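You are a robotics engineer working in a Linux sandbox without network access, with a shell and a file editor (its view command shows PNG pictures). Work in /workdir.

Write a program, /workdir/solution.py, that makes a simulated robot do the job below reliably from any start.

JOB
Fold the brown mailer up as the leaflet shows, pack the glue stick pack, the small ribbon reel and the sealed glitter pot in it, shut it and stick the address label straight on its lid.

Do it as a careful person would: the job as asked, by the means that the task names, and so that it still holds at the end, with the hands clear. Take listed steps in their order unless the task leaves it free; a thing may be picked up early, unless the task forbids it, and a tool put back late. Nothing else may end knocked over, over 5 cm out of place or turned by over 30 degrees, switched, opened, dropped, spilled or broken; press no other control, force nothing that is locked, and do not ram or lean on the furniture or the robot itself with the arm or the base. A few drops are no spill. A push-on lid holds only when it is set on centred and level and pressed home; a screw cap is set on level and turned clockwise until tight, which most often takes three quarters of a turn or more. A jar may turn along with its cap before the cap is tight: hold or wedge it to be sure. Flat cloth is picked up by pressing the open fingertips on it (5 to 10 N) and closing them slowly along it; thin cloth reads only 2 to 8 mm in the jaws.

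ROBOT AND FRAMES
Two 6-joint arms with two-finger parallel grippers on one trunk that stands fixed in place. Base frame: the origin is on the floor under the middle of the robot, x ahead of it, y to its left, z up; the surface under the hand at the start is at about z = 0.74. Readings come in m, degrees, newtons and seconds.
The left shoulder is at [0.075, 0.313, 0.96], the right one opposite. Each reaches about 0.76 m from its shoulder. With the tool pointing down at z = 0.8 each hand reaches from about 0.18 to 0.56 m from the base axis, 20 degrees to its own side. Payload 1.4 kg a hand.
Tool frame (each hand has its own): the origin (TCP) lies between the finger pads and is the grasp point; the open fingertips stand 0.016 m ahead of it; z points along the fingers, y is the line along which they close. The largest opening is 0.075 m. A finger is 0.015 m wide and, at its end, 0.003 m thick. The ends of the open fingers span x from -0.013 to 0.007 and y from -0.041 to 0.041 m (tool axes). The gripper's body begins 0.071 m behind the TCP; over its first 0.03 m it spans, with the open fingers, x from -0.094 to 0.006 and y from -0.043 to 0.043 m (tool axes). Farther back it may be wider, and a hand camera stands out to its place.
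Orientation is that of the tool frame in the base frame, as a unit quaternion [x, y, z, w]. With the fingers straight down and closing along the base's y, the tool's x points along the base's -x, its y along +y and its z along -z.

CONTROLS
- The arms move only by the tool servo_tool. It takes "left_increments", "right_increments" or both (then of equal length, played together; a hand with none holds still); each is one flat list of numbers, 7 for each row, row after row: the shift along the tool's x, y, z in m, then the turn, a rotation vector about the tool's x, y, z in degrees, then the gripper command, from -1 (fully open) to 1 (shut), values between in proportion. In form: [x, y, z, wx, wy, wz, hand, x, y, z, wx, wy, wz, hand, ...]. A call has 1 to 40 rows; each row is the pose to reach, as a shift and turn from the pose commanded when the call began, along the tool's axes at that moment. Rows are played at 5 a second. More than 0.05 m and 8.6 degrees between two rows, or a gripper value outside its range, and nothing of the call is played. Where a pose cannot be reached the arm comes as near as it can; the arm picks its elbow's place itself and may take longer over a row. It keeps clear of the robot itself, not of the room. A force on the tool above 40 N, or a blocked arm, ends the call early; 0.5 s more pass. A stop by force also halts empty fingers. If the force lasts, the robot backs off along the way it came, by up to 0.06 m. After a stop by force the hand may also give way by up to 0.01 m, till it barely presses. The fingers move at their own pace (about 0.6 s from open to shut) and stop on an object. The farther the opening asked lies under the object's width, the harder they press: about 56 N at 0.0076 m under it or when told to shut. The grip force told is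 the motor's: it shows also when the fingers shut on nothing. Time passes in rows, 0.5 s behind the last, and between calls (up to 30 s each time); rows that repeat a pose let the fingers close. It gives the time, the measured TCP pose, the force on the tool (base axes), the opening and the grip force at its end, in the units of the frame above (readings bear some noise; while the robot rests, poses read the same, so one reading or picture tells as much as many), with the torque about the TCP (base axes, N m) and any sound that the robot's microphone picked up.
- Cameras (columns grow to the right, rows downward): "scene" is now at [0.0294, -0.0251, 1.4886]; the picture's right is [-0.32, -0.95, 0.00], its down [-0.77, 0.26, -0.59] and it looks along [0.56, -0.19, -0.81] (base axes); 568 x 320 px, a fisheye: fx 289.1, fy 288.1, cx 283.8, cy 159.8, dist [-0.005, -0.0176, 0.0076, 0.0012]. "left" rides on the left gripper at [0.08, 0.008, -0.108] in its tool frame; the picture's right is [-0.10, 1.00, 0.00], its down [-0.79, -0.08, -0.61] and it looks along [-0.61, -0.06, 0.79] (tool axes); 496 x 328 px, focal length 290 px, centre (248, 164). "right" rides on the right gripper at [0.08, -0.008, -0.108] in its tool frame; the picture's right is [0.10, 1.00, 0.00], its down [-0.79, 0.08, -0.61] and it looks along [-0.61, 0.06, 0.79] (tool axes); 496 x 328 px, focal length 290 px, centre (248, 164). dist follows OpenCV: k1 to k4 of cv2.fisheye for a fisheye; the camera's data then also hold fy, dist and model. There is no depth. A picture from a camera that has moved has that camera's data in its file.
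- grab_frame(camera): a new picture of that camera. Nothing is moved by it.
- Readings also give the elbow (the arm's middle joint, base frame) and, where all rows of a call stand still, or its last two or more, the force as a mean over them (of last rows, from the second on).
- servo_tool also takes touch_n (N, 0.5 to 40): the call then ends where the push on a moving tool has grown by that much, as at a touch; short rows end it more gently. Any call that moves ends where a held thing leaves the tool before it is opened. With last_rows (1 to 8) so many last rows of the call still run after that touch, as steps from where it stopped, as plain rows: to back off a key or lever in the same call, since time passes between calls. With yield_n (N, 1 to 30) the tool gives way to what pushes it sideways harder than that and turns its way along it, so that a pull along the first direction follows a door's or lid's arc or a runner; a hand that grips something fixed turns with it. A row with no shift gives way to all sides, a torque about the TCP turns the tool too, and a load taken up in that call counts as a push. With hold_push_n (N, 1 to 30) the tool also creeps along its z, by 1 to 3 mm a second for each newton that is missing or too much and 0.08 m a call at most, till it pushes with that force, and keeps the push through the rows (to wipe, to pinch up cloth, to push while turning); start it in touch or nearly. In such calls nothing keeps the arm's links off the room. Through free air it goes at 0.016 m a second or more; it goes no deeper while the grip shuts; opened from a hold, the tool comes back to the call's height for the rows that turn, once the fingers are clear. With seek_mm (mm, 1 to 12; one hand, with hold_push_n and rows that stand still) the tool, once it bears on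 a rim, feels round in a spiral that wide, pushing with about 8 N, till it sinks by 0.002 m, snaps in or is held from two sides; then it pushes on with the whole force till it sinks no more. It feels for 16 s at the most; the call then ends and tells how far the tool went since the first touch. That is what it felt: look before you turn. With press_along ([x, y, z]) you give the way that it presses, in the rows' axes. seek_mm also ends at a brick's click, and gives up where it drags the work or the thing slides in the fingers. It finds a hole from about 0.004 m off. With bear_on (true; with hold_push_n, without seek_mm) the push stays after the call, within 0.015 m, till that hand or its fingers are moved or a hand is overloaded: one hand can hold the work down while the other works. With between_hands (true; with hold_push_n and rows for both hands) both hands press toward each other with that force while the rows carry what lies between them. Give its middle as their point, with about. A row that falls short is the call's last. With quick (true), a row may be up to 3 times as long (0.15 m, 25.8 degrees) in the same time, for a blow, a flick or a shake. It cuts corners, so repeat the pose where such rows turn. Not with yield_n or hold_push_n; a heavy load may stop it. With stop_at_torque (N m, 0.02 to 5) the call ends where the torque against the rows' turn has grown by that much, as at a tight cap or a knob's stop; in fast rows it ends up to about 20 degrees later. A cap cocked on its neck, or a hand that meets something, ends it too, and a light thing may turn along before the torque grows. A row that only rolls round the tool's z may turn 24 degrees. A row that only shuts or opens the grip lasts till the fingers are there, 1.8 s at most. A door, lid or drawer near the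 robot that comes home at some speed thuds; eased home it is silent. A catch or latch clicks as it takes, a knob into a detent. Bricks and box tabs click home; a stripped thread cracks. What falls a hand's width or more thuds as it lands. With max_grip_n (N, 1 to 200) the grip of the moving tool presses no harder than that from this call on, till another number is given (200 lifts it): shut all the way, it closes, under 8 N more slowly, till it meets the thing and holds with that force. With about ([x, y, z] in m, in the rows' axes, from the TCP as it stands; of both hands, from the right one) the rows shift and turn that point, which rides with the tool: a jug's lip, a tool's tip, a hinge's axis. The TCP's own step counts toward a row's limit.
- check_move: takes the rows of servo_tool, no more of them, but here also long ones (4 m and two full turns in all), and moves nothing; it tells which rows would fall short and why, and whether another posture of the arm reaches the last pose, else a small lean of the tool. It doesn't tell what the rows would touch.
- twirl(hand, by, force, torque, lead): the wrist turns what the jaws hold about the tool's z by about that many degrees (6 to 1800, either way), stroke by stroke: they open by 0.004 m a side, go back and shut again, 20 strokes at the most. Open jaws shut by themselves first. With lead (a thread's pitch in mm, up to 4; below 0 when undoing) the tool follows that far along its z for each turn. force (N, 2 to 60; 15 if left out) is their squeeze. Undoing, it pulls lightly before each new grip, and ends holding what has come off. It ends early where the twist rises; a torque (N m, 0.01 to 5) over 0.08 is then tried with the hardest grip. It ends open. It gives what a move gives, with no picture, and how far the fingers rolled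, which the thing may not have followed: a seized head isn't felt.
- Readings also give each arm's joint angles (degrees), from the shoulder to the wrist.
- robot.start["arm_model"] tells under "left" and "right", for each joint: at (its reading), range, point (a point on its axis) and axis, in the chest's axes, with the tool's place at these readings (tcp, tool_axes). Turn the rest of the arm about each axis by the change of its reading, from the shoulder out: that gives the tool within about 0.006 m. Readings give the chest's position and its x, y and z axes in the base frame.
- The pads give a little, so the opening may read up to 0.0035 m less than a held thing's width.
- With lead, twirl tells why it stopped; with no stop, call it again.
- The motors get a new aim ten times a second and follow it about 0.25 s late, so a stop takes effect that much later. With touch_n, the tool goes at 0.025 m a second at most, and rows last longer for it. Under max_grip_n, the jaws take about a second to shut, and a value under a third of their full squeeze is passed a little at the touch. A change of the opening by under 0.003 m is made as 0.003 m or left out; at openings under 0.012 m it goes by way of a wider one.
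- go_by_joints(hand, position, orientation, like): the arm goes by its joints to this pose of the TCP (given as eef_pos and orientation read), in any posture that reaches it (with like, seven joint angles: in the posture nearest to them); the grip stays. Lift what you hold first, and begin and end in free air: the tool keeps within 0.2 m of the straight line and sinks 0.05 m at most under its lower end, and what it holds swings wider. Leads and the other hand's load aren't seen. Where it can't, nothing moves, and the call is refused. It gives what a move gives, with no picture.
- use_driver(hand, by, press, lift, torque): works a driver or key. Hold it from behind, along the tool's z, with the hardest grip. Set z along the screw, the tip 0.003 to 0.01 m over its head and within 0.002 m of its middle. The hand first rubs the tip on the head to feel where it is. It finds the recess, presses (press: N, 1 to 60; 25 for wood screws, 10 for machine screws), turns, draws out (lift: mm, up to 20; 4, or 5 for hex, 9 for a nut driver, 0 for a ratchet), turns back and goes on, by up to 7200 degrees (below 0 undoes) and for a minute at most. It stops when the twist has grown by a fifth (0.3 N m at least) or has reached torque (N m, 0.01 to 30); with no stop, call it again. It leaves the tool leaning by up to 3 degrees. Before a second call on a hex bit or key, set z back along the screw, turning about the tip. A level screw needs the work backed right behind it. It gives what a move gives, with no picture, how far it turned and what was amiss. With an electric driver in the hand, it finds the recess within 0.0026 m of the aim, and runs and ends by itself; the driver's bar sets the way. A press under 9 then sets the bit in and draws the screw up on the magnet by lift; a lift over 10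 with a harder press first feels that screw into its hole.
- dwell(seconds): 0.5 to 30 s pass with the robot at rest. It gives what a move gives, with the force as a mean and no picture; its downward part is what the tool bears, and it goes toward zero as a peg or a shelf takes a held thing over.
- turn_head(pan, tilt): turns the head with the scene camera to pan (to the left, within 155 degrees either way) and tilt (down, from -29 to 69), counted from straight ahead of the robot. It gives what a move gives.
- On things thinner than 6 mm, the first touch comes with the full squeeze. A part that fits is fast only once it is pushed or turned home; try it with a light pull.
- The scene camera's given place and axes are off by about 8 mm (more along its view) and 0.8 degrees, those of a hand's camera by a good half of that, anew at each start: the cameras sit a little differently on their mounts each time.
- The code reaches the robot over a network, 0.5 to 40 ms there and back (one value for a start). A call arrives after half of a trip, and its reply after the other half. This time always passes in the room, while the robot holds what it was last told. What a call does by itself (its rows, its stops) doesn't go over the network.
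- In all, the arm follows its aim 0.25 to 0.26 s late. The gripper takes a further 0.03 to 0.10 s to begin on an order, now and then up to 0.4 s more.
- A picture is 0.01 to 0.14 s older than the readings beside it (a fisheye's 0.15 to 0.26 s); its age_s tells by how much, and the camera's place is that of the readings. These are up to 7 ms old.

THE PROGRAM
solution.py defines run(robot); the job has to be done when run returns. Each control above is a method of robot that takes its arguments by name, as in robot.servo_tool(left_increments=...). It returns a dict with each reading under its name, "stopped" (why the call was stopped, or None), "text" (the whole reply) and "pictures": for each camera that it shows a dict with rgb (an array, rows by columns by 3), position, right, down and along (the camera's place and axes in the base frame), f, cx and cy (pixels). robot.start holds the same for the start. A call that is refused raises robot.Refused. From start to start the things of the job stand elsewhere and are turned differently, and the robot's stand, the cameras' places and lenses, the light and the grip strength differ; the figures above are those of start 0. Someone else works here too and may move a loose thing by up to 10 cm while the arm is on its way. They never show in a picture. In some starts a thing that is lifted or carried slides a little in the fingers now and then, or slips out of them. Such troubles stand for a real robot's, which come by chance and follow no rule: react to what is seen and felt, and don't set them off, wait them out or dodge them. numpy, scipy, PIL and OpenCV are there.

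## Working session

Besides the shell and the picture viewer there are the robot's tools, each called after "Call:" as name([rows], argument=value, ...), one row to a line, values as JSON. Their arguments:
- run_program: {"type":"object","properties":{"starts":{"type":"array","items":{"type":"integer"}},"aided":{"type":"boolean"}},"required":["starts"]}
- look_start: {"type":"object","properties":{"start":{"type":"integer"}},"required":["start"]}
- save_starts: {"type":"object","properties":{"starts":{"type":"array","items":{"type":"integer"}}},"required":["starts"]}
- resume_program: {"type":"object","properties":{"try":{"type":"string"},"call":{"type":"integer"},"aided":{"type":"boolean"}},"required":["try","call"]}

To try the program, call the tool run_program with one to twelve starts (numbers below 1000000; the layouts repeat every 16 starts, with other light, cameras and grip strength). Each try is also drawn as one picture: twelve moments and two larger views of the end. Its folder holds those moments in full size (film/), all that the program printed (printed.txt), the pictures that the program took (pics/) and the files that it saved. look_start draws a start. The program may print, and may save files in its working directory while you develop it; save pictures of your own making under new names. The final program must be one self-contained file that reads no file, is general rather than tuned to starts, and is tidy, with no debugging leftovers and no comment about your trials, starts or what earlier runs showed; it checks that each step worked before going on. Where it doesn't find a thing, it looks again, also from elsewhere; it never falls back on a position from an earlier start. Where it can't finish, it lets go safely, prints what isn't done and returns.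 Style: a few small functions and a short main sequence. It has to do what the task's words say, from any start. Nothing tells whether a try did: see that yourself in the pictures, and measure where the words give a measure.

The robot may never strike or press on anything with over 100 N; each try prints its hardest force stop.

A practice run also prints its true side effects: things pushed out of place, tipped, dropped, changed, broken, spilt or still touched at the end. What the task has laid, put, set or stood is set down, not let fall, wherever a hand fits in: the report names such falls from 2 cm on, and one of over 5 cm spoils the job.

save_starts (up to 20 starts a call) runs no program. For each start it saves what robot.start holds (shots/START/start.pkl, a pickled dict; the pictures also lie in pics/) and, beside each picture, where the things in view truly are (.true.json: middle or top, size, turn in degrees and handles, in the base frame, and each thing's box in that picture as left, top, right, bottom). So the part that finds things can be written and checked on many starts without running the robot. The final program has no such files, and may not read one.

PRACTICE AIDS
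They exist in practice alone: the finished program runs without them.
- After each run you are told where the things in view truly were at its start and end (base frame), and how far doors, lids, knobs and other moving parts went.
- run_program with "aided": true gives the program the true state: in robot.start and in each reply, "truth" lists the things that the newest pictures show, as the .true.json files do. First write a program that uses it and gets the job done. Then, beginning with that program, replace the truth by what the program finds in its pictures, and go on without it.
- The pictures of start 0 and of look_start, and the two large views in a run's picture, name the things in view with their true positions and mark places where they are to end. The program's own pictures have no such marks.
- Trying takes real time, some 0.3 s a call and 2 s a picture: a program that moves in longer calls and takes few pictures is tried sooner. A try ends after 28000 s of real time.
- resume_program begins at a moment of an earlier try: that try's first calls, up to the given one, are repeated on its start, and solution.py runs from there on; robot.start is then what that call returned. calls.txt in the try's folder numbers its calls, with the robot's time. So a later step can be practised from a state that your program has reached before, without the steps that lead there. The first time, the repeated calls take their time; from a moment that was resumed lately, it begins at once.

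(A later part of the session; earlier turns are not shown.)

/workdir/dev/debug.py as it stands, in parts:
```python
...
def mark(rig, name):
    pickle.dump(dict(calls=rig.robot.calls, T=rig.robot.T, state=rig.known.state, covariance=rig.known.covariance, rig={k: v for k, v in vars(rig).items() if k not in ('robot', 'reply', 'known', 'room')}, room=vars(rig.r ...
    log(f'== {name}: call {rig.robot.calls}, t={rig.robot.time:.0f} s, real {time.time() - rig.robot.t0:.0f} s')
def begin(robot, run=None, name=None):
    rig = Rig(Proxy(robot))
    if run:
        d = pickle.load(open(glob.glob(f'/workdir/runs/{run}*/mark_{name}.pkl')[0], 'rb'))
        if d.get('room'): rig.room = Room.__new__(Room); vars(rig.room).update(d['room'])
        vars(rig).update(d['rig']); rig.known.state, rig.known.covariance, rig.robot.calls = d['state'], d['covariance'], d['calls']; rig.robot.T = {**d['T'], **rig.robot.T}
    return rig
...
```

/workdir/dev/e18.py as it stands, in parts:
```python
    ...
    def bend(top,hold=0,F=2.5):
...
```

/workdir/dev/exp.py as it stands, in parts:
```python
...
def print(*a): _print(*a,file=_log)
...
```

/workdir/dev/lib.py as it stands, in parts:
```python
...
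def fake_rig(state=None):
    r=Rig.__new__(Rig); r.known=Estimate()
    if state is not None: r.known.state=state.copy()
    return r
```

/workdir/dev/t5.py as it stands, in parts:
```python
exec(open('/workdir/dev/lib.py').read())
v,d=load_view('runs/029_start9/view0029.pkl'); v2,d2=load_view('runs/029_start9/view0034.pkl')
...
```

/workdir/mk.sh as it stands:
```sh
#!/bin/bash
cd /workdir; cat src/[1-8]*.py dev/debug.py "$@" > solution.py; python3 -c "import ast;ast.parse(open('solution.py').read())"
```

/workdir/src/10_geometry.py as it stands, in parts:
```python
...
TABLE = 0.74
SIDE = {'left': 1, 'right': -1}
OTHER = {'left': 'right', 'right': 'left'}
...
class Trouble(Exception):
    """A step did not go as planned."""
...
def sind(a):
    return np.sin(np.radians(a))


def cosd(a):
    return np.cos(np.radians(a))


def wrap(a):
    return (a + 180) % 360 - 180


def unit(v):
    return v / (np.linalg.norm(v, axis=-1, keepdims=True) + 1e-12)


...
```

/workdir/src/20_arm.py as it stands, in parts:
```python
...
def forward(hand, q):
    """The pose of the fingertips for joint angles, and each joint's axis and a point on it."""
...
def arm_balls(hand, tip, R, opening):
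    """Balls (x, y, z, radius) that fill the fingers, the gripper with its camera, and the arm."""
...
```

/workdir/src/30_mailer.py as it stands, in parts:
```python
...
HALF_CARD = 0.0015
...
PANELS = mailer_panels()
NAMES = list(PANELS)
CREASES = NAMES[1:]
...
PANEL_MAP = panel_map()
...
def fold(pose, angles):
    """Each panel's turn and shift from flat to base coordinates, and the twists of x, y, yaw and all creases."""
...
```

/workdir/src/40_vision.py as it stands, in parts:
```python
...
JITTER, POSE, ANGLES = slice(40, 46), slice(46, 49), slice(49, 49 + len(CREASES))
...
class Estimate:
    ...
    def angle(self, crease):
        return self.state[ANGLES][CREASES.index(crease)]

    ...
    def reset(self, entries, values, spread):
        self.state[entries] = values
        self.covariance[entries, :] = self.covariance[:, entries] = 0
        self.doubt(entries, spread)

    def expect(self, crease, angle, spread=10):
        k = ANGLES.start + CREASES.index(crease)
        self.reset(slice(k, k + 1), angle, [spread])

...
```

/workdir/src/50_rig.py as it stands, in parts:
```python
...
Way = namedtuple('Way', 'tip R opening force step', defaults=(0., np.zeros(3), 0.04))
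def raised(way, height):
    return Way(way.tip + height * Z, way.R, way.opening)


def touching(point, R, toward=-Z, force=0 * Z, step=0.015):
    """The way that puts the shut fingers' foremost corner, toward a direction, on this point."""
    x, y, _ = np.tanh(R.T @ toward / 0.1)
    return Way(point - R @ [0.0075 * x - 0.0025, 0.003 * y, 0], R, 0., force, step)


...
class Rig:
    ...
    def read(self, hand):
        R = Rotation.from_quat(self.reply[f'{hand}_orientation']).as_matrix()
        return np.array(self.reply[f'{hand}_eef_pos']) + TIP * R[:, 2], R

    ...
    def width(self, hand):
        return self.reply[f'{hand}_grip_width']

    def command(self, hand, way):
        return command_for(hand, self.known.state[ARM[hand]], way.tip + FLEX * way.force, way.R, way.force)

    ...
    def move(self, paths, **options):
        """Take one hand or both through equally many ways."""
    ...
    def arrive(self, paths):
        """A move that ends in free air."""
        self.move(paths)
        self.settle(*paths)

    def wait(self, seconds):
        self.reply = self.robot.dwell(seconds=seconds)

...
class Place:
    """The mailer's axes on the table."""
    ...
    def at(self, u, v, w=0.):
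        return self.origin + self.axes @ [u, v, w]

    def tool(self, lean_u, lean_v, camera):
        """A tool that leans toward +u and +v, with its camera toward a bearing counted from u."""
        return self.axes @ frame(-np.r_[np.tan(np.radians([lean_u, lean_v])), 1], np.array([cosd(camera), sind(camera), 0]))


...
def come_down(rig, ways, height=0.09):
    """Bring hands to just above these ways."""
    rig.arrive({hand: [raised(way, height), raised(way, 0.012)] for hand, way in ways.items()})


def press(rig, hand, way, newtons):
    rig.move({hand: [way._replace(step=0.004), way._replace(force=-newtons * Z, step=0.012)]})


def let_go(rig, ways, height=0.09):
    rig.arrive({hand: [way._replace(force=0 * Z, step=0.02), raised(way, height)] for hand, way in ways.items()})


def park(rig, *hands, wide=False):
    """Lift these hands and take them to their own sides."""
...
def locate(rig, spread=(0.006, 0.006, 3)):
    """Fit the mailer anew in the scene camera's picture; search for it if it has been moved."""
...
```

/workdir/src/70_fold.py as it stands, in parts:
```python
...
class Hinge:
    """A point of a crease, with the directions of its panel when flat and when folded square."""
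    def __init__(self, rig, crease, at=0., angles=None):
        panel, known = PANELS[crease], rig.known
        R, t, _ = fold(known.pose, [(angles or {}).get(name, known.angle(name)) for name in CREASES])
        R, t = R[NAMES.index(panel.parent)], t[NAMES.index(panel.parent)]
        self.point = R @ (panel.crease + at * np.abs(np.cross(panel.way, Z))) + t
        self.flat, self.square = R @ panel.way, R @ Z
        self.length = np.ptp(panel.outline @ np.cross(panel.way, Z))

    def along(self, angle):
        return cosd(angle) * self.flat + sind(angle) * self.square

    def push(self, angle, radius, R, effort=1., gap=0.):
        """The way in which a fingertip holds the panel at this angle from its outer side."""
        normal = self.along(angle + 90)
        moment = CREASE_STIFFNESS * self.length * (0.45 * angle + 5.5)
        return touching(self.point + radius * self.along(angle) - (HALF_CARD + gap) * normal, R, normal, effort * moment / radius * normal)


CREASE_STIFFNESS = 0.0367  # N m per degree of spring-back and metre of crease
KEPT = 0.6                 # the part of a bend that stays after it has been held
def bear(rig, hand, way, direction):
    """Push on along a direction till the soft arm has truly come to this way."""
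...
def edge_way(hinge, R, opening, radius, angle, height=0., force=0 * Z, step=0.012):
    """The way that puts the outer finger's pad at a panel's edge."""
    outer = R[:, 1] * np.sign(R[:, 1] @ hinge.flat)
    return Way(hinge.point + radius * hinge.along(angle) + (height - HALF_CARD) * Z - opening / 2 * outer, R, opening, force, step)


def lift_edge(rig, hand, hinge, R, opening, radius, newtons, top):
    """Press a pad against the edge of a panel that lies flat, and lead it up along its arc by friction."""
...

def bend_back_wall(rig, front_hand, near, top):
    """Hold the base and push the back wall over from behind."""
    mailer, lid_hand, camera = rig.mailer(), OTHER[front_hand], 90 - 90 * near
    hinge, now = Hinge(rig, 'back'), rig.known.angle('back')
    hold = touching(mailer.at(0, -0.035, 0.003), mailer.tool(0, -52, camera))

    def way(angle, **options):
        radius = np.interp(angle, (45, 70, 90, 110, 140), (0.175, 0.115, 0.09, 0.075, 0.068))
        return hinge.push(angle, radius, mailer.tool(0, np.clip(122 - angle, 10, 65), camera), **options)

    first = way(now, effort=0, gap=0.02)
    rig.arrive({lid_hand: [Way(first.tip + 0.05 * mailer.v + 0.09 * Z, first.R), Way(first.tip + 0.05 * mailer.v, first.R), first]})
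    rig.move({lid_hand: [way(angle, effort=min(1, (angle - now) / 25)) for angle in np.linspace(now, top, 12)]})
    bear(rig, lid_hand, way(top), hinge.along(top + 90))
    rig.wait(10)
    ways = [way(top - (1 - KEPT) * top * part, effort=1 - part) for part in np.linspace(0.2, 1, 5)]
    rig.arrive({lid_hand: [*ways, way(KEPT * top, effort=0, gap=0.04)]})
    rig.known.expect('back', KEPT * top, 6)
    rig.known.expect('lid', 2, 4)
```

```bash
cd /workdir && python3 - <<'EOF'
s=open('src/70_fold.py').read()
s=s.replace("""(45, 70, 90, 110, 140), (0.175, 0.115, 0.09, 0.075, 0.068))
        return hinge.push(angle, radius, mailer.tool(0, np.clip(122 - angle, 10, 65), camera), **options)""","""(45, 70, 90, 110, 140), (0.18, 0.115, 0.09, 0.075, 0.068))
        return hinge.push(angle, radius, mailer.tool(0, np.interp(angle, (38, 58, 112), (40, 62, 10)), camera), **options)""")
s=s.replace("""    first = way(now, effort=0, gap=0.02)
    rig.arrive({lid_hand: [Way(first.tip + 0.05 * mailer.v + 0.09 * Z, first.R), Way(first.tip + 0.05 * mailer.v, first.R), first]})
""","""    first = way(now, effort=0, gap=0.023)
    rig.arrive({lid_hand: [backed(first, 0.12), backed(first, 0.04), first]})
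""")
s=s.replace("""    hold = touching(mailer.at(0, -0.035, 0.003), mailer.tool(0, -52, camera))

    def way""","""
    def way""")
open('src/70_fold.py','w').write(s)
s=open('src/50_rig.py').read()
s=s.replace("""def touching(""","""def backed(way, distance):
    return Way(way.tip - distance * way.R[:, 2], way.R, way.opening)


def touching(""")
open('src/50_rig.py','w').write(s)
EOF
cat > dev/r5.py <<'EOF'
def test(robot):
    rig = begin(robot, '031', 'x')
    mailer = rig.mailer()
    hold = touching(mailer.at(0, -0.035, 0.003), mailer.tool(0, -52, 0))
    park(rig, 'right')
    come_down(rig, {'left': hold}, 0.12)
    press(rig, 'left', hold, 13)
    locate(rig)
    bend_back_wall(rig, 'left', 1, 140)
    let_go(rig, {'left': hold}, 0.05)
    park(rig, *SIDE); locate(rig)
    mark(rig, 'back')
EOF
./mk.sh dev/r5.py
```

```text
(no output)
```

Call:
resume_program(try="031_start9", call=46, aided=true)

```text
start 9: the program ran to its end; ended at 141 s after 14 calls; force stops 0; side effects: none; picture: runs/032_start9/film.png
truly, at the start (base frame, m): brown mailer middle [0.428, 0.02, 0.741], turned -122.0 degrees; glue stick pack middle [0.567, 0.437, 0.757], turned -169.0 degrees; brown mailer inside top [0.431, 0.018, 0.743], turned -122.0 degrees; small ribbon reel middle [0.495, 0.286, 0.764], turned 36.0 degrees; sealed glitter pot middle [0.448, 0.405, 0.765], turned 146.0 degrees; address label middle [0.488, -0.289, 0.815], turned -122.0 degrees; label feeder middle [0.527, -0.314, 0.777], turned -122.0 degrees; brown mailer right inner wall middle [0.336, -0.128, 0.741], turned to -0.0 degrees (shut 90.0, open 0.0); brown mailer right wall top middle [0.351, -0.103, 0.741], turned to -0.0 degrees (shut 90.0, open 0.0); order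 parts board middle [0.49, 0.346, 0.746], turned -90.0 degrees; brown mailer right back ear middle [0.436, -0.112, 0.741], turned to 0.0 degrees (shut 90.0, open 0.0); brown mailer right outer wall middle [0.367, -0.078, 0.741], turned to -0.0 degrees (shut 90.0, open 0.0); brown mailer right lid wing middle [0.509, -0.144, 0.741], turned to 0.0 degrees (shut 90.0, open 0.0); brown mailer right front ear middle [0.306, -0.031, 0.741], turned to -0.0 degrees (shut 90.0, open 0.0)
truly, at the end (base frame, m): brown mailer middle [0.39, 0.024, 0.741], turned 176.0 degrees; glue stick pack middle [0.567, 0.437, 0.757], turned -169.0 degrees; brown mailer inside top [0.39, 0.02, 0.743], turned 176.0 degrees; small ribbon reel middle [0.495, 0.286, 0.764], turned 36.0 degrees; sealed glitter pot middle [0.448, 0.405, 0.765], turned 146.0 degrees; address label middle [0.488, -0.289, 0.815], turned -122.0 degrees; brown mailer right front ear middle [0.288, 0.108, 0.742], turned to 0.0 degrees (shut 90.0, open 0.0); brown mailer right lid wing middle [0.29, -0.035, 0.844], turned to 0.3 degrees (shut 90.0, open 0.0); brown mailer tuck flap middle [0.385, -0.05, 0.916], turned to -0.4 degrees (shut 90.0, open 0.0); brown mailer lid middle [0.386, -0.041, 0.844], turned to 1.4 degrees (shut 90.0, open 0.0); brown mailer front wall middle [0.395, 0.102, 0.742], turned to 1.0 degrees (shut 90.0, open 0.0); order parts board middle [0.49, 0.346, 0.746], turned -90.0 degrees; label feeder middle [0.527, -0.314, 0.777], turned -122.0 degrees; brown mailer right back ear middle [0.279, -0.024, 0.766], turned to -1.0 degrees (shut 90.0, open 0.0); brown mailer right inner wall middle [0.217, 0.036, 0.742], turned to 0.1 degrees (shut 90.0, open 0.0); brown mailer right wall top middle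 [0.246, 0.034, 0.742], turned to -0.1 degrees (shut 90.0, open 0.0)
truly, parts that move: brown mailer right inner wall turns from 90 (shut) to 0 (open) degrees: -0 at the start, -0 to 0.1 on the way, 0.1 at the end; brown mailer right wall top turns from 90 (shut) to 0 (open) degrees: -0 at the start, -0.1 to -0 on the way, -0.1 at the end; brown mailer right back ear turns from 90 (shut) to 0 (open) degrees: 0 at the start, -1 to 0.2 on the way, -1 at the end; brown mailer right outer wall turns from 90 (shut) to 0 (open) degrees: -0 at the start, -0 to 2.7 on the way, 0.1 at the end; brown mailer right lid wing turns from 90 (shut) to 0 (open) degrees: 0 at the start, 0 to 0.3 on the way, 0.3 at the end; brown mailer right front ear turns from 90 (shut) to 0 (open) degrees: -0 at the start, -0 to -0 on the way, 0 at the end; brown mailer left front ear turns from 90 (shut) to 0 (open) degrees: -0 at the start, -0 to -0 on the way, 0 at the end; brown mailer front wall turns from 90 (shut) to 0 (open) degrees: 0 at the start, 0 to 6.8 on the way, 1 at the end
```

```bash
cd /workdir && cat $(ls -d runs/* | tail -1)/log.txt | cut -c1-240
```

```text
47 arrive: r(126 329 190) e(-1 -2 0) F(-0 -1 -0) w0 | (390 18 765) 176 t27 back=26
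48 arrive: l(3 -30 21) e(1 3 4) F(-0 -1 1) w0 | (390 24 742) 176 t0 back=26
49 press: l(2 -35 -1) e(-0 -2 -6) F(-0 -1 13) w0 | (390 24 741) 176 t0 back=26
50   look scene ok n217 0.91  (398 23 176) back=27~1 | (390 24 741) 176 t0 back=26
51 arrive: r(5 225 62) e(2 -0 3) F(0 0 1) w0 | (390 24 741) 176 t0 back=26
52 bend_back_wall: r(-2 -14 54) e(-5 -17 8) F(2 5 7) w0 | (390 24 741) 176 t0 back=139 LbackE=-8 lid=7
53 bear: r(-2 -14 54) e(-5 -19 6) F(-1 -0 5) w0 | (390 24 741) 176 t0 back=139 LbackE=-10 lid=7
54 bear: r(-3 -13 54) e(-5 -21 3) F(-2 -0 6) w0 | (390 24 741) 176 t0 back=139 LbackE=-10 lid=7
55 bear: r(-4 -12 54) e(-6 -22 1) F(-1 0 3) w0 | (390 24 741) 176 t0 back=139 LbackE=-10 lid=7
56 wait 10 | (390 24 741) 176 t0 back=139 LbackE=-10 lid=7
57 arrive: r(0 107 88) e(-2 2 -4) F(-1 0 -1) w0 | (390 24 741) 176 t0 back=82
58 arrive: l(-0 -32 53) e(-2 1 -2) F(0 1 -1) w0 | (390 24 741) 176 t0 back=82
59 arrive: l(167 -265 191) e(1 2 1) F(-1 0 0) w0 r(126 334 189) e(0 2 -1) F(-1 -1 2) w0 | (390 24 741) 176 t0 
60   look scene ok n209 0.79  (397 22 176) back=81~1 | (390 24 741) 176 t0 
== back: call 60, t=0 s, real 88 s
```

```bash
cd /workdir && cat dev/hand.py | head -30; cat > dev/kit.py <<'EOF'
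exec(open('/workdir/dev/lib.py').read())
def _grid(poly):
    lo,hi=poly.min(0),poly.max(0); G=np.array([(u,v) for u in np.arange(lo[0],hi[0],0.005) for v in np.arange(lo[1],hi[1],0.005)])
    c=poly[:,:2].astype(np.float32); G=G[[cv2.pointPolygonTest(c,(float(u),float(v)),False)>=0 for u,v in G]]
    E=np.vstack([np.linspace(a,b,int(np.linalg.norm(a-b)/0.003)+2) for a,b in zip(poly,np.roll(poly,1,0))])
    return np.vstack([np.c_[G,np.full(len(G),0.0015)],E])
GRID={n:_grid(p.outline) for n,p in PANELS.items()}
def tiny(n): return n.replace('right ', 'R').replace('left ', 'L').replace(' ear', 'E')
def finger_points(opening):
    """surface points of both fingers, tip frame (mm)"""
    P=[]
    for d in np.arange(0,72,3.):
        t=np.interp(d,(0,20,40,65,72),(3,8,16,27,30)); x0=max(-10-d,-80)
        for x in np.linspace(x0,5,max(3,int((5-x0)/4))):
            tt=t*np.interp(x,(x0,x0+1+0.4*d),(0.5,1))
            for y in np.linspace(0,tt,max(2,int(tt/4))): P+=[(x,s*(y+500*opening),-d) for s in (-1,1)]
    return np.array(P)/1000
def solids(hand,way):
    B=arm_balls(hand,way.tip,way.R,way.opening)[18:]
    F=way.tip+finger_points(way.opening)@way.R.T
    return np.vstack([np.c_[F,np.zeros(len(F))],B]),len(F)
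def angles_of(d): return [d.get(n,d.get(n.split(' ',1)[-1] if ' ' in n else n,0)) for n in CREASES]
def gaps(rig,ways,ang,skip=(),near_tip=0.0):
    from scipy.spatial import cKDTree
    g={}; R,t,_=fold(rig.known.pose,angles_of(ang)); S={}
    for h,w in ways.items():
        S[h],nf=solids(h,w); s=S[h]; k=h[0]+':'
        g[k+'joint']=rig.command(h,w)[1]
        g[k+'stand']=1000*np.min(np.hypot(np.maximum(s[:,0]-0.15,0),np.maximum(s[:,2]-0.85,0))-s[:,3])-15
        far=np.linalg.norm(s[:,:3]-w.tip,axis=1)>0.03+w.opening/2
        g[k+'table']=1000*np.min(s[far,2]-s[far,3]-TABLE)
        for n,Q,tt in zip(NAMES,R,t):
            if (h[0],n) in skip: continue
            d=cKDTree(GRID[n]@Q.T+tt).query(s[:,:3])[0]-s[:,3]-0.0015
            if n=='base' or abs(Q[2,2])>0.999 and abs(tt[2]-TABLE)<0.004: d=d[far]
            g[k+tiny(n)]=1000*d.min()
    if len(S)==2:
        a,b=S.values(); D=np.linalg.norm(a[::2,None,:3]-b[None,::2,:3],axis=2)-a[::2,None,3]-b[None,::2,3]; g['hands']=1000*D.min()
        C={h:forward(h,rig.command(h,w)[0]) for h,w in ways.items()}
        g['j5']=1000*np.linalg.norm(C['left'][3][4]-C['right'][3][4])-155
        Bc={h:arm_balls(h,*C[h][:2],0.) for h in ways}
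        g['wrists']=1000*min(np.min(np.linalg.norm(Bc[a][-12:,None,:3]-Bc[b][None,18:,:3],axis=2)-Bc[b][None,18:,3]) for a,b in (('left','right'),('right','left')))-75
    return g
def worst(gs,k=5):
    m={}
    for g in gs:
        for n,v in g.items(): m[n]=min(m.get(n,1e9),v)
    return ' '.join(f'{n}={v:.0f}' for v,n in sorted((v,n) for n,v in m.items())[:k])
def score(gs): return min(min(g.values()) for g in gs)
def draw(rig,ways,ang,views=((-90,0),(0,0),(-90,89)),sc=900,size=(330,330)):
    out=[]; R,t,_=fold(rig.known.pose,angles_of(ang)); c=rig.mailer().at(0,0,0.09)
    for az,el in views:
        f=-np.array([cosd(el)*sind(az),cosd(el)*cosd(az),sind(el)]); r=unit(np.cross(f,Z)); d=np.cross(f,r); im=np.full((*size[::-1],3),255,np.uint8)
        px=lambda P:(np.c_[(P-c)@r,(P-c)@d]*sc+np.array(size)/2).astype(np.int32)
        for n,Q,tt in zip(NAMES,R,t): cv2.polylines(im,[px(PANELS[n].outline@Q.T+tt)],True,(20,90,160),1,cv2.LINE_AA)
        for (h,w),col in zip(ways.items(),((200,0,0),(0,150,0))):
            S=solids(h,w)[0]
            for q,s in zip(px(S[:,:3]),S[:,3]): cv2.circle(im,tuple(int(v) for v in q),int(s*sc),col,1,cv2.LINE_AA)
        out.append(im)
    return out
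def posed(x=0.39,y=-0.03,yaw=-90,**ang):
    rig=fake_rig(); rig.known.state[POSE]=x,y,yaw; rig.known.state[ANGLES]=angles_of({k.replace('_',' '):v for k,v in ang.items()}); return rig
EOF
cat > dev/k1.py <<'EOF'
exec(open('/workdir/dev/kit.py').read())
import itertools
res=[]
for u0,hl,hv,hc,ll,lc in itertools.product((0.03,0.055),(30,45),(0,-10),(0,-90,180,90),(0,15,25),(0,180)):
    gs=[]
    for x,y in ((0.38,0.0),(0.40,-0.12)):
        rig=posed(x,y,back=83); m=rig.mailer(); hinge=Hinge(rig,'front',u0)
        hold=touching(m.at(u0,0.025,0.003),m.tool(hl,hv,hc),force=-25*Z)
        R=m.tool(-ll,-6,lc)
        for a,r,N in ((0,0.053,14),(60,0.053,14),(100,0.04,0),(140,0.04,0)):
            w=edge_way(hinge,R,0.03,r,a,0,-N*hinge.along(a)+(0 if N else 9)*hinge.along(a+90))
            gs.append(gaps(rig,{'left':w,'right':hold},{'back':83,'front':a},skip=[('l','front'),('l','base')]))
    res.append((score(gs),(u0,hl,hv,hc,ll,lc),worst(gs)))
for r in sorted(res,reverse=True)[:12]: print(r[1],r[2])
EOF
time python3 dev/k1.py
```

```text
def hand_spheres(hand, opening):
    """Spheres (x, y, z, radius) in the tool frame that fill the gripper, its camera and its motor."""
    finger = [(0.003, 0.0015, 0.0145, 0.0015), (-0.008, 0.0015, 0.0145, 0.0015), (0.002, 0.003, 0.004, 0.003), (-0.017, 0.003, 0.004, 0.003),
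              (0, 0.005, -0.009, 0.005), (-0.014, 0.005, -0.009, 0.005), (-0.027, 0.005, -0.009, 0.005), (-0.003, 0.008, -0.025, 0.008), (-0.02, 0.008, -0.025, 0.008),
              (-0.037, 0.008, -0.025, 0.008), (-0.008, 0.013, -0.048, 0.013), (-0.033, 0.013, -0.048, 0.013), (-0.058, 0.013, -0.048, 0.013),
              (-0.008, 0.016, -0.064, 0.013), (-0.04, 0.016, -0.064, 0.013), (-0.072, 0.016, -0.064, 0.013)]
    rest = [(x, y, -0.086, 0.016) for x in (-0.008, -0.032, -0.056, -0.08) for y in (-0.029, 0, 0.029)]
    rest += [(-0.044, 0, z, 0.033) for z in (-0.115, -0.14, -0.166)] + [(x, 0, -0.135, 0.01) for x in (0, 0.02, 0.04, 0.06)]
    rest += [(0.088, 0.008 * SIDE[hand], -0.125, 0.024)]
    return np.array([(x, s * (y + opening / 2), z, r) for s in (-1, 1) for x, y, z, r in finger] + rest)

def arm_spheres(hand, p, R, opening):
    """The same in the base frame, with the wrist and the forearm."""
    S = hand_spheres(hand, opening)
    S[:, :3] = p + S[:, :3] @ R.T
    q = joints(hand, p, R)[0]
    if q is None:
        return S
    out = turn(Z, -SIDE[hand] * q[0])
    upper = turn(Y, q[1]); fore = turn(Y, q[1] + q[2] - 90)
    elbow = [0.06, 0.3 * SIDE[hand], 0.96] + out @ (0.02 * X + upper @ (0.264 * Z))
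    wrist = elbow + out @ fore @ [0.245, 0, 0.06]
    j5 = p + R @ [-0.044, 0, -0.1663]
    links = [(*(wrist + (j5 - wrist) * t), 0.036) for t in (0, 0.5)] + [(*(wrist - out @ fore @ X * d), 0.033) for d in (0.04, 0.08, 0.13, 0.18)]
    return np.vstack([S, links])

def gap(A, B):
    return np.min(np.linalg.norm(A[:, None, :3] - B[:, :3], axis=2) - A[:, 3:] - B[:, 3])
(0.055, 45, 0, 180, 25, 180) r:Rwing=-2 r:Rinner=0 r:Rtop=0 r:base=0 r:Router=0
(0.03, 45, -10, 180, 25, 180) hands=-10 r:RbackE=-4 r:Rwing=-3 r:Router=-0 r:base=-0
(0.055, 45, -10, 180, 25, 180) hands=-10 r:Router=-0 r:Rinner=-0 r:Rtop=-0 r:base=0
(0.055, 45, 0, 180, 15, 180) l:joint=-11 hands=-10 r:Rwing=-2 r:Rinner=0 r:Rtop=0
(0.03, 45, 0, 180, 25, 180) r:Rwing=-13 r:RbackE=-11 r:base=0 r:Router=0 r:back=2
(0.03, 45, 0, 180, 15, 180) r:Rwing=-13 r:RbackE=-11 hands=-10 r:base=0 r:Router=0
(0.03, 30, 0, 180, 15, 180) wrists=-15 r:Rwing=-12 hands=-11 r:lid=-10 r:RbackE=0
(0.055, 30, 0, 180, 15, 180) wrists=-15 l:joint=-11 hands=-11 r:Rwing=-11 r:RbackE=2
(0.055, 45, 0, 0, 25, 180) wrists=-15 r:Rwing=-11 r:lid=-6 r:RbackE=3 r:flap=5
(0.055, 30, 0, 180, 25, 180) hands=-16 r:Rwing=-11 r:RbackE=2 wrists=4 r:lid=5
(0.03, 30, 0, 180, 25, 180) hands=-16 r:Rwing=-12 r:lid=-10 r:RbackE=0 r:joint=1
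(0.03, 45, 0, 0, 25, 180) wrists=-16 r:Rwing=-11 r:lid=-9 r:back=3 r:flap=5
real	1m39.798s
user	1m32.548s
sys	0m7.350s
```

```bash
cd /workdir && python3 - <<'EOF'
s=open('dev/kit.py').read()
a=s.index('def _grid'); b=s.index('def tiny')
s=s[:a]+"""DIST=[cv2.distanceTransform(np.uint8(np.pad(PANEL_MAP,200,constant_values=-1)!=k),cv2.DIST_L2,5)/1000 for k in range(len(NAMES))]
def panel_distance(k,P):
    c=np.int32(np.clip(np.round(P[:,:2]*1000+500),0,999))
    return np.hypot(DIST[k][c[:,1],c[:,0]],np.abs(P[:,2]-0.0015))-0.0015
"""+s[b:]
s=s.replace("d=cKDTree(GRID[n]@Q.T+tt).query(s[:,:3])[0]-s[:,3]-0.0015","d=panel_distance(NAMES.index(n),(s[:,:3]-tt)@Q)-s[:,3]")
s=s.replace("def finger_points(opening):","import functools,itertools\n@functools.lru_cache(None)\ndef finger_points(opening):")
s=s.replace("a,b=S.values(); D=np.linalg.norm(a[::2,None,:3]-b[None,::2,:3],axis=2)-a[::2,None,3]-b[None,::2,3]","a,b=[np.vstack([x[:-27:9],x[-27:]]) for x in S.values()]; D=np.linalg.norm(a[:,None,:3]-b[None,:,:3],axis=2)-a[:,None,3]-b[None,:,3]")
s=s.replace("    from scipy.spatial import cKDTree\n","")
s=s.replace("d=d[far]\n","continue\n")
open('dev/kit.py','w').write(s)
EOF
cat > dev/k1.py <<'EOF'
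exec(open('/workdir/dev/kit.py').read())
res=[]
for u0,v0,hl,hv,hc,ll,lc in itertools.product((0.05,0.07),(0.015,),(35,50),(0,-10),(0,-45,-90,45,90,135),(10,20,30),(0,180)):
    gs=[]
    for x,y in ((0.38,0.0),(0.40,-0.12)):
        rig=posed(x,y,back=83); m=rig.mailer(); hinge=Hinge(rig,'front',u0)
        hold=touching(m.at(u0,v0,0.003),m.tool(hl,hv,hc),force=-25*Z)
        R=m.tool(-ll,-6,lc)
        for a,r,N in ((0,0.053,14),(60,0.053,14),(140,0.04,0)):
            w=edge_way(hinge,R,0.03,r,a,0,-N*hinge.along(a)+(0 if N else 9)*hinge.along(a+90))
            gs.append(gaps(rig,{'left':w,'right':hold},{'back':83,'front':a},skip=[('l','front'),('l','base')]))
    res.append((score(gs),(u0,v0,hl,hv,hc,ll,lc),worst(gs)))
for r in sorted(res,reverse=True)[:14]: print(r[1],r[2])
EOF
time python3 dev/k1.py
```

```text
(0.07, 0.015, 50, -10, -90, 30, 180) r:Rwing=-4 r:RbackE=-1 r:back=5 l:RfrontE=5 hands=13
(0.07, 0.015, 50, -10, -90, 20, 180) l:joint=-5 r:Rwing=-4 r:RbackE=-1 hands=1 l:RfrontE=5
(0.07, 0.015, 50, -10, -45, 30, 180) r:Rwing=-10 r:RbackE=-1 r:back=-0 hands=3 l:RfrontE=5
(0.07, 0.015, 50, -10, -45, 20, 180) r:Rwing=-10 hands=-10 l:joint=-5 r:RbackE=-1 r:back=-0
(0.05, 0.015, 50, -10, -45, 30, 180) r:Rwing=-10 r:lid=-6 r:back=-1 r:RbackE=-1 hands=3
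(0.05, 0.015, 50, -10, -45, 20, 180) r:Rwing=-10 hands=-10 r:lid=-6 r:back=-1 r:RbackE=-1
(0.05, 0.015, 50, -10, -90, 30, 180) r:Rwing=-10 r:RbackE=-1 r:back=-1 r:lid=1 hands=13
(0.05, 0.015, 50, -10, -90, 20, 180) r:Rwing=-10 r:RbackE=-1 r:back=-1 hands=1 r:lid=1
(0.07, 0.015, 50, 0, -90, 30, 180) r:Rwing=-11 r:RbackE=-1 r:back=2 l:RfrontE=5 r:table=12
(0.07, 0.015, 50, 0, -90, 20, 180) r:Rwing=-11 l:joint=-5 r:RbackE=-1 r:back=2 hands=3
(0.05, 0.015, 35, -10, -90, 30, 180) hands=-12 r:Rwing=-12 r:lid=-2 r:back=-1 r:RbackE=-1
(0.07, 0.015, 35, -10, -90, 30, 180) hands=-12 r:Rwing=-9 r:RbackE=-1 r:back=-0 l:RfrontE=5
(0.07, 0.015, 50, 0, 0, 30, 180) hands=-13 r:Rwing=1 r:table=4 l:RfrontE=5 r:RfrontE=8
(0.05, 0.015, 50, 0, 0, 30, 180) hands=-13 r:Rwing=-2 r:lid=4 r:table=4 r:front=5
real	0m11.945s
user	0m12.060s
sys	0m0.068s
```

```bash
cd /workdir && cat > dev/k1.py <<'EOF'
exec(open('/workdir/dev/kit.py').read())
res=[]
for u0,v0,(hl,hc),hv,ll,lc in itertools.product((0.05,0.07),(0.0,0.01),((35,0),(42,0),(25,180),(35,180),(35,20),(35,160),(35,-160),(42,20),(42,-20)),(0,-8),(15,25,35),(0,180)):
    gs=[]
    for x,y in ((0.38,0.0),(0.40,-0.12)):
        rig=posed(x,y,back=83); m=rig.mailer(); hinge=Hinge(rig,'front',u0)
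        hold=touching(m.at(u0,v0,0.003),m.tool(hl,hv,hc),force=-25*Z)
        for a,r,N,lv in ((0,0.053,14,-6),(60,0.053,14,-6),(100,0.04,0,-22),(140,0.04,0,-35)):
            w=edge_way(hinge,m.tool(-ll,lv,lc),0.03,r,a,0,-N*hinge.along(a)+(0 if N else 9)*hinge.along(a+90))
            gs.append(gaps(rig,{'left':w,'right':hold},{'back':83,'front':a},skip=[('l','front'),('l','base'),('l','right front ear')]))
    res.append((score(gs),(u0,v0,hl,hv,hc,ll,lc),worst(gs,6)))
for r in sorted(res,reverse=True)[:14]: print(r[1],r[2])
EOF
time python3 dev/k1.py
```

```text
(0.07, 0.01, 25, 0, 180, 35, 180) r:Rwing=4 hands=4 r:RfrontE=5 r:front=6 r:joint=6 wrists=10
(0.07, 0.01, 35, 0, 180, 35, 180) r:RfrontE=3 r:front=5 r:Rwing=7 r:table=7 r:joint=8 hands=10
(0.07, 0.01, 35, 0, 180, 25, 180) r:RfrontE=3 r:front=5 r:Rwing=7 r:table=7 r:joint=8 hands=8
(0.05, 0.01, 25, 0, 180, 35, 180) r:front=2 r:RfrontE=3 r:joint=3 r:Rwing=4 hands=4 r:lid=10
(0.05, 0.01, 35, 0, 180, 35, 180) r:RfrontE=-0 r:front=1 r:Rwing=3 r:joint=4 r:table=7 hands=10
(0.05, 0.01, 35, 0, 180, 25, 180) r:RfrontE=-0 r:front=1 r:Rwing=3 r:joint=4 r:table=7 hands=8
(0.07, 0.0, 25, 0, 180, 35, 180) r:front=-1 r:RfrontE=-1 hands=2 wrists=2 r:joint=5 r:table=12
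(0.05, 0.0, 25, 0, 180, 35, 180) r:front=-1 r:RfrontE=-1 hands=2 r:joint=2 wrists=5 r:table=12
(0.07, 0.0, 35, 0, 180, 35, 180) r:front=-1 r:RfrontE=-1 hands=4 r:table=7 r:joint=8 wrists=15
(0.07, 0.0, 35, 0, 180, 25, 180) r:front=-1 r:RfrontE=-1 hands=4 wrists=7 r:table=7 r:joint=8
(0.05, 0.0, 35, 0, 180, 35, 180) r:front=-1 r:RfrontE=-1 hands=4 r:joint=4 r:table=7 r:Rwing=13
(0.05, 0.0, 35, 0, 180, 25, 180) r:front=-1 r:RfrontE=-1 r:joint=4 hands=4 r:table=7 wrists=9
(0.05, 0.0, 35, 0, 180, 15, 180) wrists=-3 hands=-3 r:front=-1 r:RfrontE=-1 r:joint=4 r:table=7
(0.07, 0.0, 35, 0, 180, 15, 180) wrists=-4 hands=-3 r:front=-1 r:RfrontE=-1 l:joint=-0 r:table=7
real	0m23.488s
user	0m23.556s
sys	0m0.088s
```

```bash
cd /workdir && python3 - <<'EOF'
s=open('src/70_fold.py').read()
a=s.index('    def push(self'); b=s.index('CREASE_STIFFNESS = 0.0367')
s=s[:a]+'''    def push(self, angle, radius, R, effort=1., gap=0., opening=0.):
        """The way in which a fingertip holds the panel at this angle from its outer side; of open fingers, the rear one."""
        normal = self.along(angle + 90)
        force = effort * CREASE_STIFFNESS * self.length * (0.45 * angle + 5.5) / radius * normal
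        way = touching(self.point + radius * self.along(angle) - (HALF_CARD + gap) * normal, R, normal, force)
        return way._replace(tip=way.tip - (opening / 2 + 0.003 * (opening > 0)) * self.outer(R), opening=opening)

    def outer(self, R):
        return R[:, 1] * np.sign(R[:, 1] @ self.flat)


'''+s[b:]
s=s.replace("""    outer = R[:, 1] * np.sign(R[:, 1] @ hinge.flat)
    return Way(hinge.point + radius * hinge.along(angle) + (height - HALF_CARD) * Z - opening / 2 * outer, R, opening, force, step)""","""    return Way(hinge.point + radius * hinge.along(angle) + (height - HALF_CARD) * Z - opening / 2 * hinge.outer(R), R, opening, force, step)""")
a=s.index('def bend_back_wall')
s=s[:a]+'''def bend(rig, hand, hinge, way, start, top, seconds=10):
    """Lead a panel along these ways to the top angle, hold it there, and let it spring back."""
    rig.move({hand: [way(angle, effort=min(1, (angle - start + 5) / 25)) for angle in np.linspace(start, top, 12)]})
    bear(rig, hand, way(top), hinge.along(top + 90))
    rig.wait(seconds)
    ways = [way(top - (1 - KEPT) * top * part, effort=1 - part) for part in np.linspace(0.2, 1, 5)]
    ways.append(way(KEPT * top, effort=0, gap=0.015))
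    rig.arrive({hand: [*ways, backed(ways[-1], 0.07)]})
    rig.known.expect(hinge.crease, KEPT * top, 6)


def bend_back_wall(rig, front_hand, near, top):
    """Hold the base and push the back wall over from behind."""
    mailer, lid_hand, camera = rig.mailer(), OTHER[front_hand], 90 - 90 * near
    hinge, now = Hinge(rig, 'back'), rig.known.angle('back')

    def way(angle, **options):
        radius = np.interp(angle, (45, 70, 90, 110, 140), (0.18, 0.115, 0.09, 0.075, 0.068))
        return hinge.push(angle, radius, mailer.tool(0, np.interp(angle, (38, 58, 112), (40, 62, 10)), camera), **options)

    first = way(now, effort=0, gap=0.023)
    rig.arrive({lid_hand: [backed(first, 0.12), backed(first, 0.04), first]})
    bend(rig, lid_hand, hinge, way, now, top)
    rig.known.expect('lid', 2, 4)


def bend_front_wall(rig, top):
    """Hold the base, lift the front wall by its edge and push it over."""
    mailer, hinge = rig.mailer(), Hinge(rig, 'front', 0.07)
    hold = touching(mailer.at(0.07, 0.01, 0.003), mailer.tool(32, 0, 180))

    def way(angle, **options):
        R = mailer.tool(-30, np.interp(angle, (60, 140), (-6, -35)), 180)
        return hinge.push(angle, np.interp(angle, (60, 90), (0.05, 0.04)), R, opening=0.03, **options)

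    come_down(rig, {'right': hold, 'left': edge_way(hinge, way(0).R, 0.03, 0.065, 0)})
    press(rig, 'right', hold, 25)
    lift_edge(rig, 'left', hinge, way(0).R, 0.03, 0.053, 11, 60)
    bend(rig, 'left', hinge, way, 65, top)
    let_go(rig, {'right': hold})
'''
s=s.replace("        self.length = np.ptp","        self.crease, self.length = crease, np.ptp")
open('src/70_fold.py','w').write(s)
s=open('src/60_shift.py').read()
s+='''

def on_panel(rig, name, u, v):
    """Where a point of the flat blank is now, in the mailer's axes."""
    R, t, _ = fold(np.zeros(3), rig.known.state[ANGLES])
    return R[NAMES.index(name)] @ [u, v, HALF_CARD] + t[NAMES.index(name)] - TABLE * Z


def carry(rig, goal):
    """Take the mailer by its standing flap and slide it to the goal."""
    start, grip = rig.known.pose, on_panel(rig, 'flap', 0, 0.228)
    places = [Place(pose) for pose in np.linspace(start, [*goal[:2], start[2] + wrap(goal[2] - start[2])], 7)]
    plans = [(hand, [Way(place.at(*grip), place.tool(lean, 0, camera), step=0.015) for place in places])
             for hand in SIDE for lean in (-25, 25) for camera in (0, 180)]
    hand, ways = max(plans, key=lambda plan: min(rig.command(plan[0], way)[1] for way in plan[1]))
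    first, last = ways[0]._replace(opening=0.05), ways[-1]._replace(opening=0.05)
    rig.arrive({hand: [raised(backed(first, 0.05), 0.02), backed(first, 0.05), first]})
    rig.move({hand: [ways[0]] * 5})
    if rig.width(hand) < 0.001:
        raise Trouble('the flap was missed')
    rig.move({hand: [way._replace(tip=way.tip + 0.004 * Z) for way in ways] + [ways[-1]]})
    rig.arrive({hand: [last] * 4 + [backed(last, 0.06)]})
    rig.known.reset(POSE, goal, (0.006, 0.006, 4))
    park(rig, hand)
'''
open('src/60_shift.py','w').write(s)
EOF
cat > dev/r6.py <<'EOF'
def test(robot):
    rig = begin(robot, '032', 'back')
    carry(rig, np.array([0.39, -0.02, -90]))
    locate(rig)
    mark(rig, 'carried')
    bend_front_wall(rig, 142)
    park(rig, *SIDE); locate(rig)
    mark(rig, 'front')
EOF
./mk.sh dev/r6.py
```

```text
(no output)
```

Call:
resume_program(try="032_start9", call=60, aided=true)

```text
start 9: the program ran to its end; ended at 149 s after 3 calls; force stops 0; side effects: order box flap is still touched; picture: runs/033_start9/film.png
truly, at the start (base frame, m): brown mailer middle [0.428, 0.02, 0.741], turned -122.0 degrees; glue stick pack middle [0.567, 0.437, 0.757], turned -169.0 degrees; brown mailer inside top [0.431, 0.018, 0.743], turned -122.0 degrees; small ribbon reel middle [0.495, 0.286, 0.764], turned 36.0 degrees; sealed glitter pot middle [0.448, 0.405, 0.765], turned 146.0 degrees; address label middle [0.488, -0.289, 0.815], turned -122.0 degrees; label feeder middle [0.527, -0.314, 0.777], turned -122.0 degrees; brown mailer right inner wall middle [0.336, -0.128, 0.741], turned to -0.0 degrees (shut 90.0, open 0.0); brown mailer right wall top middle [0.351, -0.103, 0.741], turned to -0.0 degrees (shut 90.0,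 open 0.0); order parts board middle [0.49, 0.346, 0.746], turned -90.0 degrees; brown mailer right back ear middle [0.436, -0.112, 0.741], turned to 0.0 degrees (shut 90.0, open 0.0); brown mailer right outer wall middle [0.367, -0.078, 0.741], turned to -0.0 degrees (shut 90.0, open 0.0); brown mailer right lid wing middle [0.509, -0.144, 0.741], turned to 0.0 degrees (shut 90.0, open 0.0); brown mailer right front ear middle [0.306, -0.031, 0.741], turned to -0.0 degrees (shut 90.0, open 0.0)
truly, at the end (base frame, m): brown mailer middle [0.399, -0.018, 0.742], turned -90.0 degrees; glue stick pack middle [0.567, 0.437, 0.757], turned -169.0 degrees; brown mailer inside top [0.403, -0.018, 0.743], turned -90.0 degrees; small ribbon reel middle [0.495, 0.286, 0.764], turned 36.0 degrees; sealed glitter pot middle [0.448, 0.405, 0.765], turned 146.0 degrees; address label middle [0.488, -0.289, 0.815], turned -122.0 degrees; brown mailer tuck flap middle [0.458, -0.018, 0.917], turned to 2.2 degrees (shut 90.0, open 0.0); brown mailer lid middle [0.456, -0.018, 0.844], turned to 1.7 degrees (shut 90.0, open 0.0); brown mailer right lid wing middle [0.456, -0.114, 0.845], turned to 0.3 degrees (shut 90.0, open 0.0); brown mailer left lid wing middle [0.457, 0.078, 0.845], turned to 0.1 degrees (shut 90.0, open 0.0); brown mailer back wall middle [0.453, -0.018, 0.768], turned to 86.1 degrees (shut 90.0, open 0.0); brown mailer right back ear middle [0.453, -0.125, 0.767], turned to -1.0 degrees (shut 90.0, open 0.0); brown mailer left back ear middle [0.453, 0.089, 0.767], turned to -1.0 degrees (shut 90.0, open 0.0); brown mailer right outer wall middle [0.399, -0.133, 0.742], turned to 0.1 degrees (shut 90.0, open 0.0); brown mailer left outer wall middle [0.399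, 0.097, 0.742], turned to 0.2 degrees (shut 90.0, open 0.0); brown mailer front wall middle [0.322, -0.018, 0.742], turned to 1.0 degrees (shut 90.0, open 0.0)
truly, parts that move: brown mailer right inner wall turns from 90 (shut) to 0 (open) degrees: -0 at the start, -0 to 0.1 on the way, 0.1 at the end; brown mailer right wall top turns from 90 (shut) to 0 (open) degrees: -0 at the start, -0.1 to -0 on the way, -0.1 at the end; brown mailer right back ear turns from 90 (shut) to 0 (open) degrees: 0 at the start, -1 to 0.2 on the way, -1 at the end; brown mailer right outer wall turns from 90 (shut) to 0 (open) degrees: -0 at the start, -0 to 1.3 on the way, 0.1 at the end; brown mailer right lid wing turns from 90 (shut) to 0 (open) degrees: 0 at the start, 0 to 0.3 on the way, 0.3 at the end; brown mailer right front ear turns from 90 (shut) to 0 (open) degrees: -0 at the start, -0 to -0 on the way, 0 at the end; brown mailer front wall turns from 90 (shut) to 0 (open) degrees: 1.2 at the start, 1 to 1.2 on the way, 1 at the end; brown mailer back wall turns from 90 (shut) to 0 (open) degrees: 26.2 at the start, 25.7 to 139.4 on the way, 86.1 at the end
```

```bash
cd /workdir && cat $(ls -d runs/* | tail -1)/log.txt | cut -c1-240
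```

```text
61 arrive: r(1 74 178) e(1 -2 2) F(3 2 -1) w50 | (390 24 741) 176 t0 back=82
62 carry: r(-0 74 176) e(-0 -2 -0) F(-0 0 2) w2 | (389 21 742) 177 t0 back=82 flap=5 lid=2
63 carry: r(-69 36 179) e(2 -2 3) F(-5 -3 2) w2 | (399 -18 742) -90 t0 back=86 flap=2 lid=2
   !! a pose is out of reach {'right': [13, 13, 13, 13, -3]}
63 arrive: r(-69 36 179) e(3 -27 -52) F(-5 -3 2) w2 | (399 -18 742) -90 t0 back=86 flap=2 lid=2
Traceback (most recent call last):
  File "solution.py", line 1003, in run
    try: test(robot)
         ~~~~^^^^^^^
  File "solution.py", line 1007, in test
    carry(rig, np.array([0.39, -0.02, -90]))
    ~~~~~^^^^^^^^^^^^^^^^^^^^^^^^^^^^^^^^^^^
  File "solution.py", line 810, in carry
    rig.arrive({hand: [last] * 4 + [backed(last, 0.06)]})
    ~~~~~~~~~~^^^^^^^^^^^^^^^^^^^^^^^^^^^^^^^^^^^^^^^^^^^
  File "solution.py", line 567, in arrive
    self.move(paths)
    ~~~~~~~~~^^^^^^^
  File "solution.py", line 968, in _dbg_move
    try: _move(rig, paths, *a, **k)
         ~~~~~^^^^^^^^^^^^^^^^^^^^^
  File "solution.py", line 533, in move
    raise Trouble('a pose is out of reach')
<run_path>.Trouble: a pose is out of reach
```

```bash
cd /workdir && python3 - <<'EOF'
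s=open('src/60_shift.py').read()
s=s.replace("""for lean in (-25, 25) for camera in (0, 180)]""","""for lean in (-35, -25, 25, 35) for camera in (0, 180)]""")
s=s.replace("min(rig.command(plan[0], way)[1] for way in plan[1])","min(rig.command(plan[0], backed(way, 0.05))[1] for way in plan[1])")
s=s.replace("[raised(backed(first, 0.05), 0.02), backed(first, 0.05), first]","[backed(first, 0.05), first]").replace("[backed(last, 0.06)]","[backed(last, 0.05)]")
open('src/60_shift.py','w').write(s)
EOF
./mk.sh dev/r6.py
```

```text
(no output)
```

Call:
resume_program(try="032_start9", call=60, aided=true)

```text
start 9: the program ran to its end; ended at 193 s after 19 calls; force stops 0; side effects: none; picture: runs/034_start9/film.png
truly, at the start (base frame, m): brown mailer middle [0.428, 0.02, 0.741], turned -122.0 degrees; glue stick pack middle [0.567, 0.437, 0.757], turned -169.0 degrees; brown mailer inside top [0.431, 0.018, 0.743], turned -122.0 degrees; small ribbon reel middle [0.495, 0.286, 0.764], turned 36.0 degrees; sealed glitter pot middle [0.448, 0.405, 0.765], turned 146.0 degrees; address label middle [0.488, -0.289, 0.815], turned -122.0 degrees; label feeder middle [0.527, -0.314, 0.777], turned -122.0 degrees; brown mailer right inner wall middle [0.336, -0.128, 0.741], turned to -0.0 degrees (shut 90.0, open 0.0); brown mailer right wall top middle [0.351, -0.103, 0.741], turned to -0.0 degrees (shut 90.0, open 0.0); order parts board middle [0.49, 0.346, 0.746], turned -90.0 degrees; brown mailer right back ear middle [0.436, -0.112, 0.741], turned to 0.0 degrees (shut 90.0, open 0.0); brown mailer right outer wall middle [0.367, -0.078, 0.741], turned to -0.0 degrees (shut 90.0, open 0.0); brown mailer right lid wing middle [0.509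, -0.144, 0.741], turned to 0.0 degrees (shut 90.0, open 0.0); brown mailer right front ear middle [0.306, -0.031, 0.741], turned to -0.0 degrees (shut 90.0, open 0.0)
truly, at the end (base frame, m): brown mailer middle [0.408, -0.015, 0.741], turned -93.0 degrees; glue stick pack middle [0.567, 0.437, 0.757], turned -169.0 degrees; brown mailer inside top [0.412, -0.015, 0.743], turned -93.0 degrees; small ribbon reel middle [0.495, 0.286, 0.764], turned 36.0 degrees; sealed glitter pot middle [0.448, 0.405, 0.765], turned 146.0 degrees; address label middle [0.488, -0.289, 0.815], turned -122.0 degrees; brown mailer right inner wall middle [0.398, -0.188, 0.742], turned to 0.1 degrees (shut 90.0, open 0.0); brown mailer right front ear middle [0.326, -0.117, 0.742], turned to 0.0 degrees (shut 90.0, open 0.0); brown mailer right wall top middle [0.4, -0.159, 0.742], turned to -0.1 degrees (shut 90.0, open 0.0); brown mailer right lid wing middle [0.47, -0.115, 0.844], turned to 0.3 degrees (shut 90.0, open 0.0); brown mailer left front ear middle [0.338, 0.097, 0.742], turned to 0.5 degrees (shut 90.0, open 0.0); brown mailer left inner wall middle [0.419, 0.159, 0.742], turned to -0.0 degrees (shut 90.0, open 0.0); brown mailer right outer wall middle [0.402, -0.13, 0.742], turned to 0.1 degrees (shut 90.0, open 0.0); brown mailer left wall top middle [0.417, 0.13, 0.742], turned to 0.0 degrees (shut 90.0, open 0.0); order parts board middle [0.49, 0.346, 0.746], turned -90.0 degrees; brown mailer right back ear middle [0.458, -0.125, 0.766], turned to -1.0 degrees (shut 90.0, open 0.0)
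truly, parts that move: brown mailer right inner wall turns from 90 (shut) to 0 (open) degrees: -0 at the start, -0 to 0.1 on the way, 0.1 at the end; brown mailer right wall top turns from 90 (shut) to 0 (open) degrees: -0 at the start, -0.1 to -0 on the way, -0.1 at the end; brown mailer right back ear turns from 90 (shut) to 0 (open) degrees: 0 at the start, -1 to 0 on the way, -1 at the end; brown mailer right outer wall turns from 90 (shut) to 0 (open) degrees: -0 at the start, -0 to 0.1 on the way, 0.1 at the end; brown mailer right lid wing turns from 90 (shut) to 0 (open) degrees: 0 at the start, 0 to 0.3 on the way, 0.3 at the end; brown mailer right front ear turns from 90 (shut) to 0 (open) degrees: -0 at the start, -0 to -0 on the way, 0 at the end; brown mailer tuck flap turns from 90 (shut) to 0 (open) degrees: -0.4 at the start, -0.4 to 5.4 on the way, 1.4 at the end; brown mailer lid turns from 90 (shut) to 0 (open) degrees: 1.4 at the start, 1.2 to 1.7 on the way, 1.2 at the end
```

```bash
cd /workdir && cat $(ls -d runs/* | tail -1)/log.txt | cut -c1-240
```

```text
61 arrive: r(2 74 177) e(2 -2 0) F(2 2 -1) w50 | (390 24 741) 176 t0 back=82
62 carry: r(0 75 175) e(0 -1 -1) F(-1 0 1) w2 | (390 19 742) 177 t0 back=83 flap=5 lid=2
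63 carry: r(-71 37 178) e(1 -1 1) F(4 1 -2) w2 | (401 -17 742) -90 t1 back=86 flap=2 lid=2
64 arrive: r(-74 64 216) e(-1 -2 -1) F(3 0 -1) w50 | (401 -17 741) -90 t0 back=82
65 arrive: r(279 -140 191) e(-1 0 1) F(-1 2 1) w50 | (401 -17 741) -90 t0 
66   look scene ok n232 0.92  (405 -19 -90) back=80~1 lid=3~2 | (401 -17 741) -90 t0 
== carried: call 66, t=0 s, real 30 s
67 arrive: r(62 6 18) e(0 -4 -3) F(-1 1 0) w0 l(68 -103 16) e(-2 -1 3) F(-1 -1 0) w30 | (401 -17 741) -90 t0 back=82
68 press: r(68 3 -3) e(7 -7 -11) F(1 -2 26) w0 | (401 -17 741) -90 t0 back=82
69 lift_edge: l(70 -103 4) e(-0 -1 8) F(-4 -2 7) w30 | (401 -17 741) -90 t0 back=82
70 lift_edge: l(46 -34 28) e(-24 30 -22) F(-0 1 0) w30 | (409 -15 741) -93 t0 back=81
71 bend: l(46 -2 14) e(-29 7 -25) F(-1 -1 4) w30 | (409 -15 741) -93 t0 back=81
72 bear: l(40 -20 23) e(-35 4 -35) F(2 1 -2) w30 | (409 -15 741) -93 t0 back=81
73 bear: l(40 -21 23) e(-34 3 -35) F(0 1 -1) w30 | (409 -15 741) -93 t0 back=81
74 bear: l(40 -21 23) e(-34 3 -35) F(-0 -0 -1) w30 | (409 -15 741) -93 t0 back=81
75 wait 10 | (409 -15 741) -93 t0 back=81
76 arrive: l(41 -72 104) e(2 1 -2) F(2 1 -0) w30 | (409 -15 741) -93 t0 back=81
77 arrive: r(62 11 96) e(1 1 -2) F(-0 -0 -2) w0 | (408 -15 741) -93 t0 back=80
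78 arrive: l(-321 -162 192) e(-1 -8 2) F(1 -0 -1) w30 r(283 -155 192) e(3 2 2) F(-1 1 0) w0 | (408 -15 741) -93 t0 
79   look scene ok n266 0.61  (414 -17 -93) front=85~6 back=80~1 lid=3~1 | (408 -15 741) -93 t0 
== front: call 79, t=0 s, real 107 s
```

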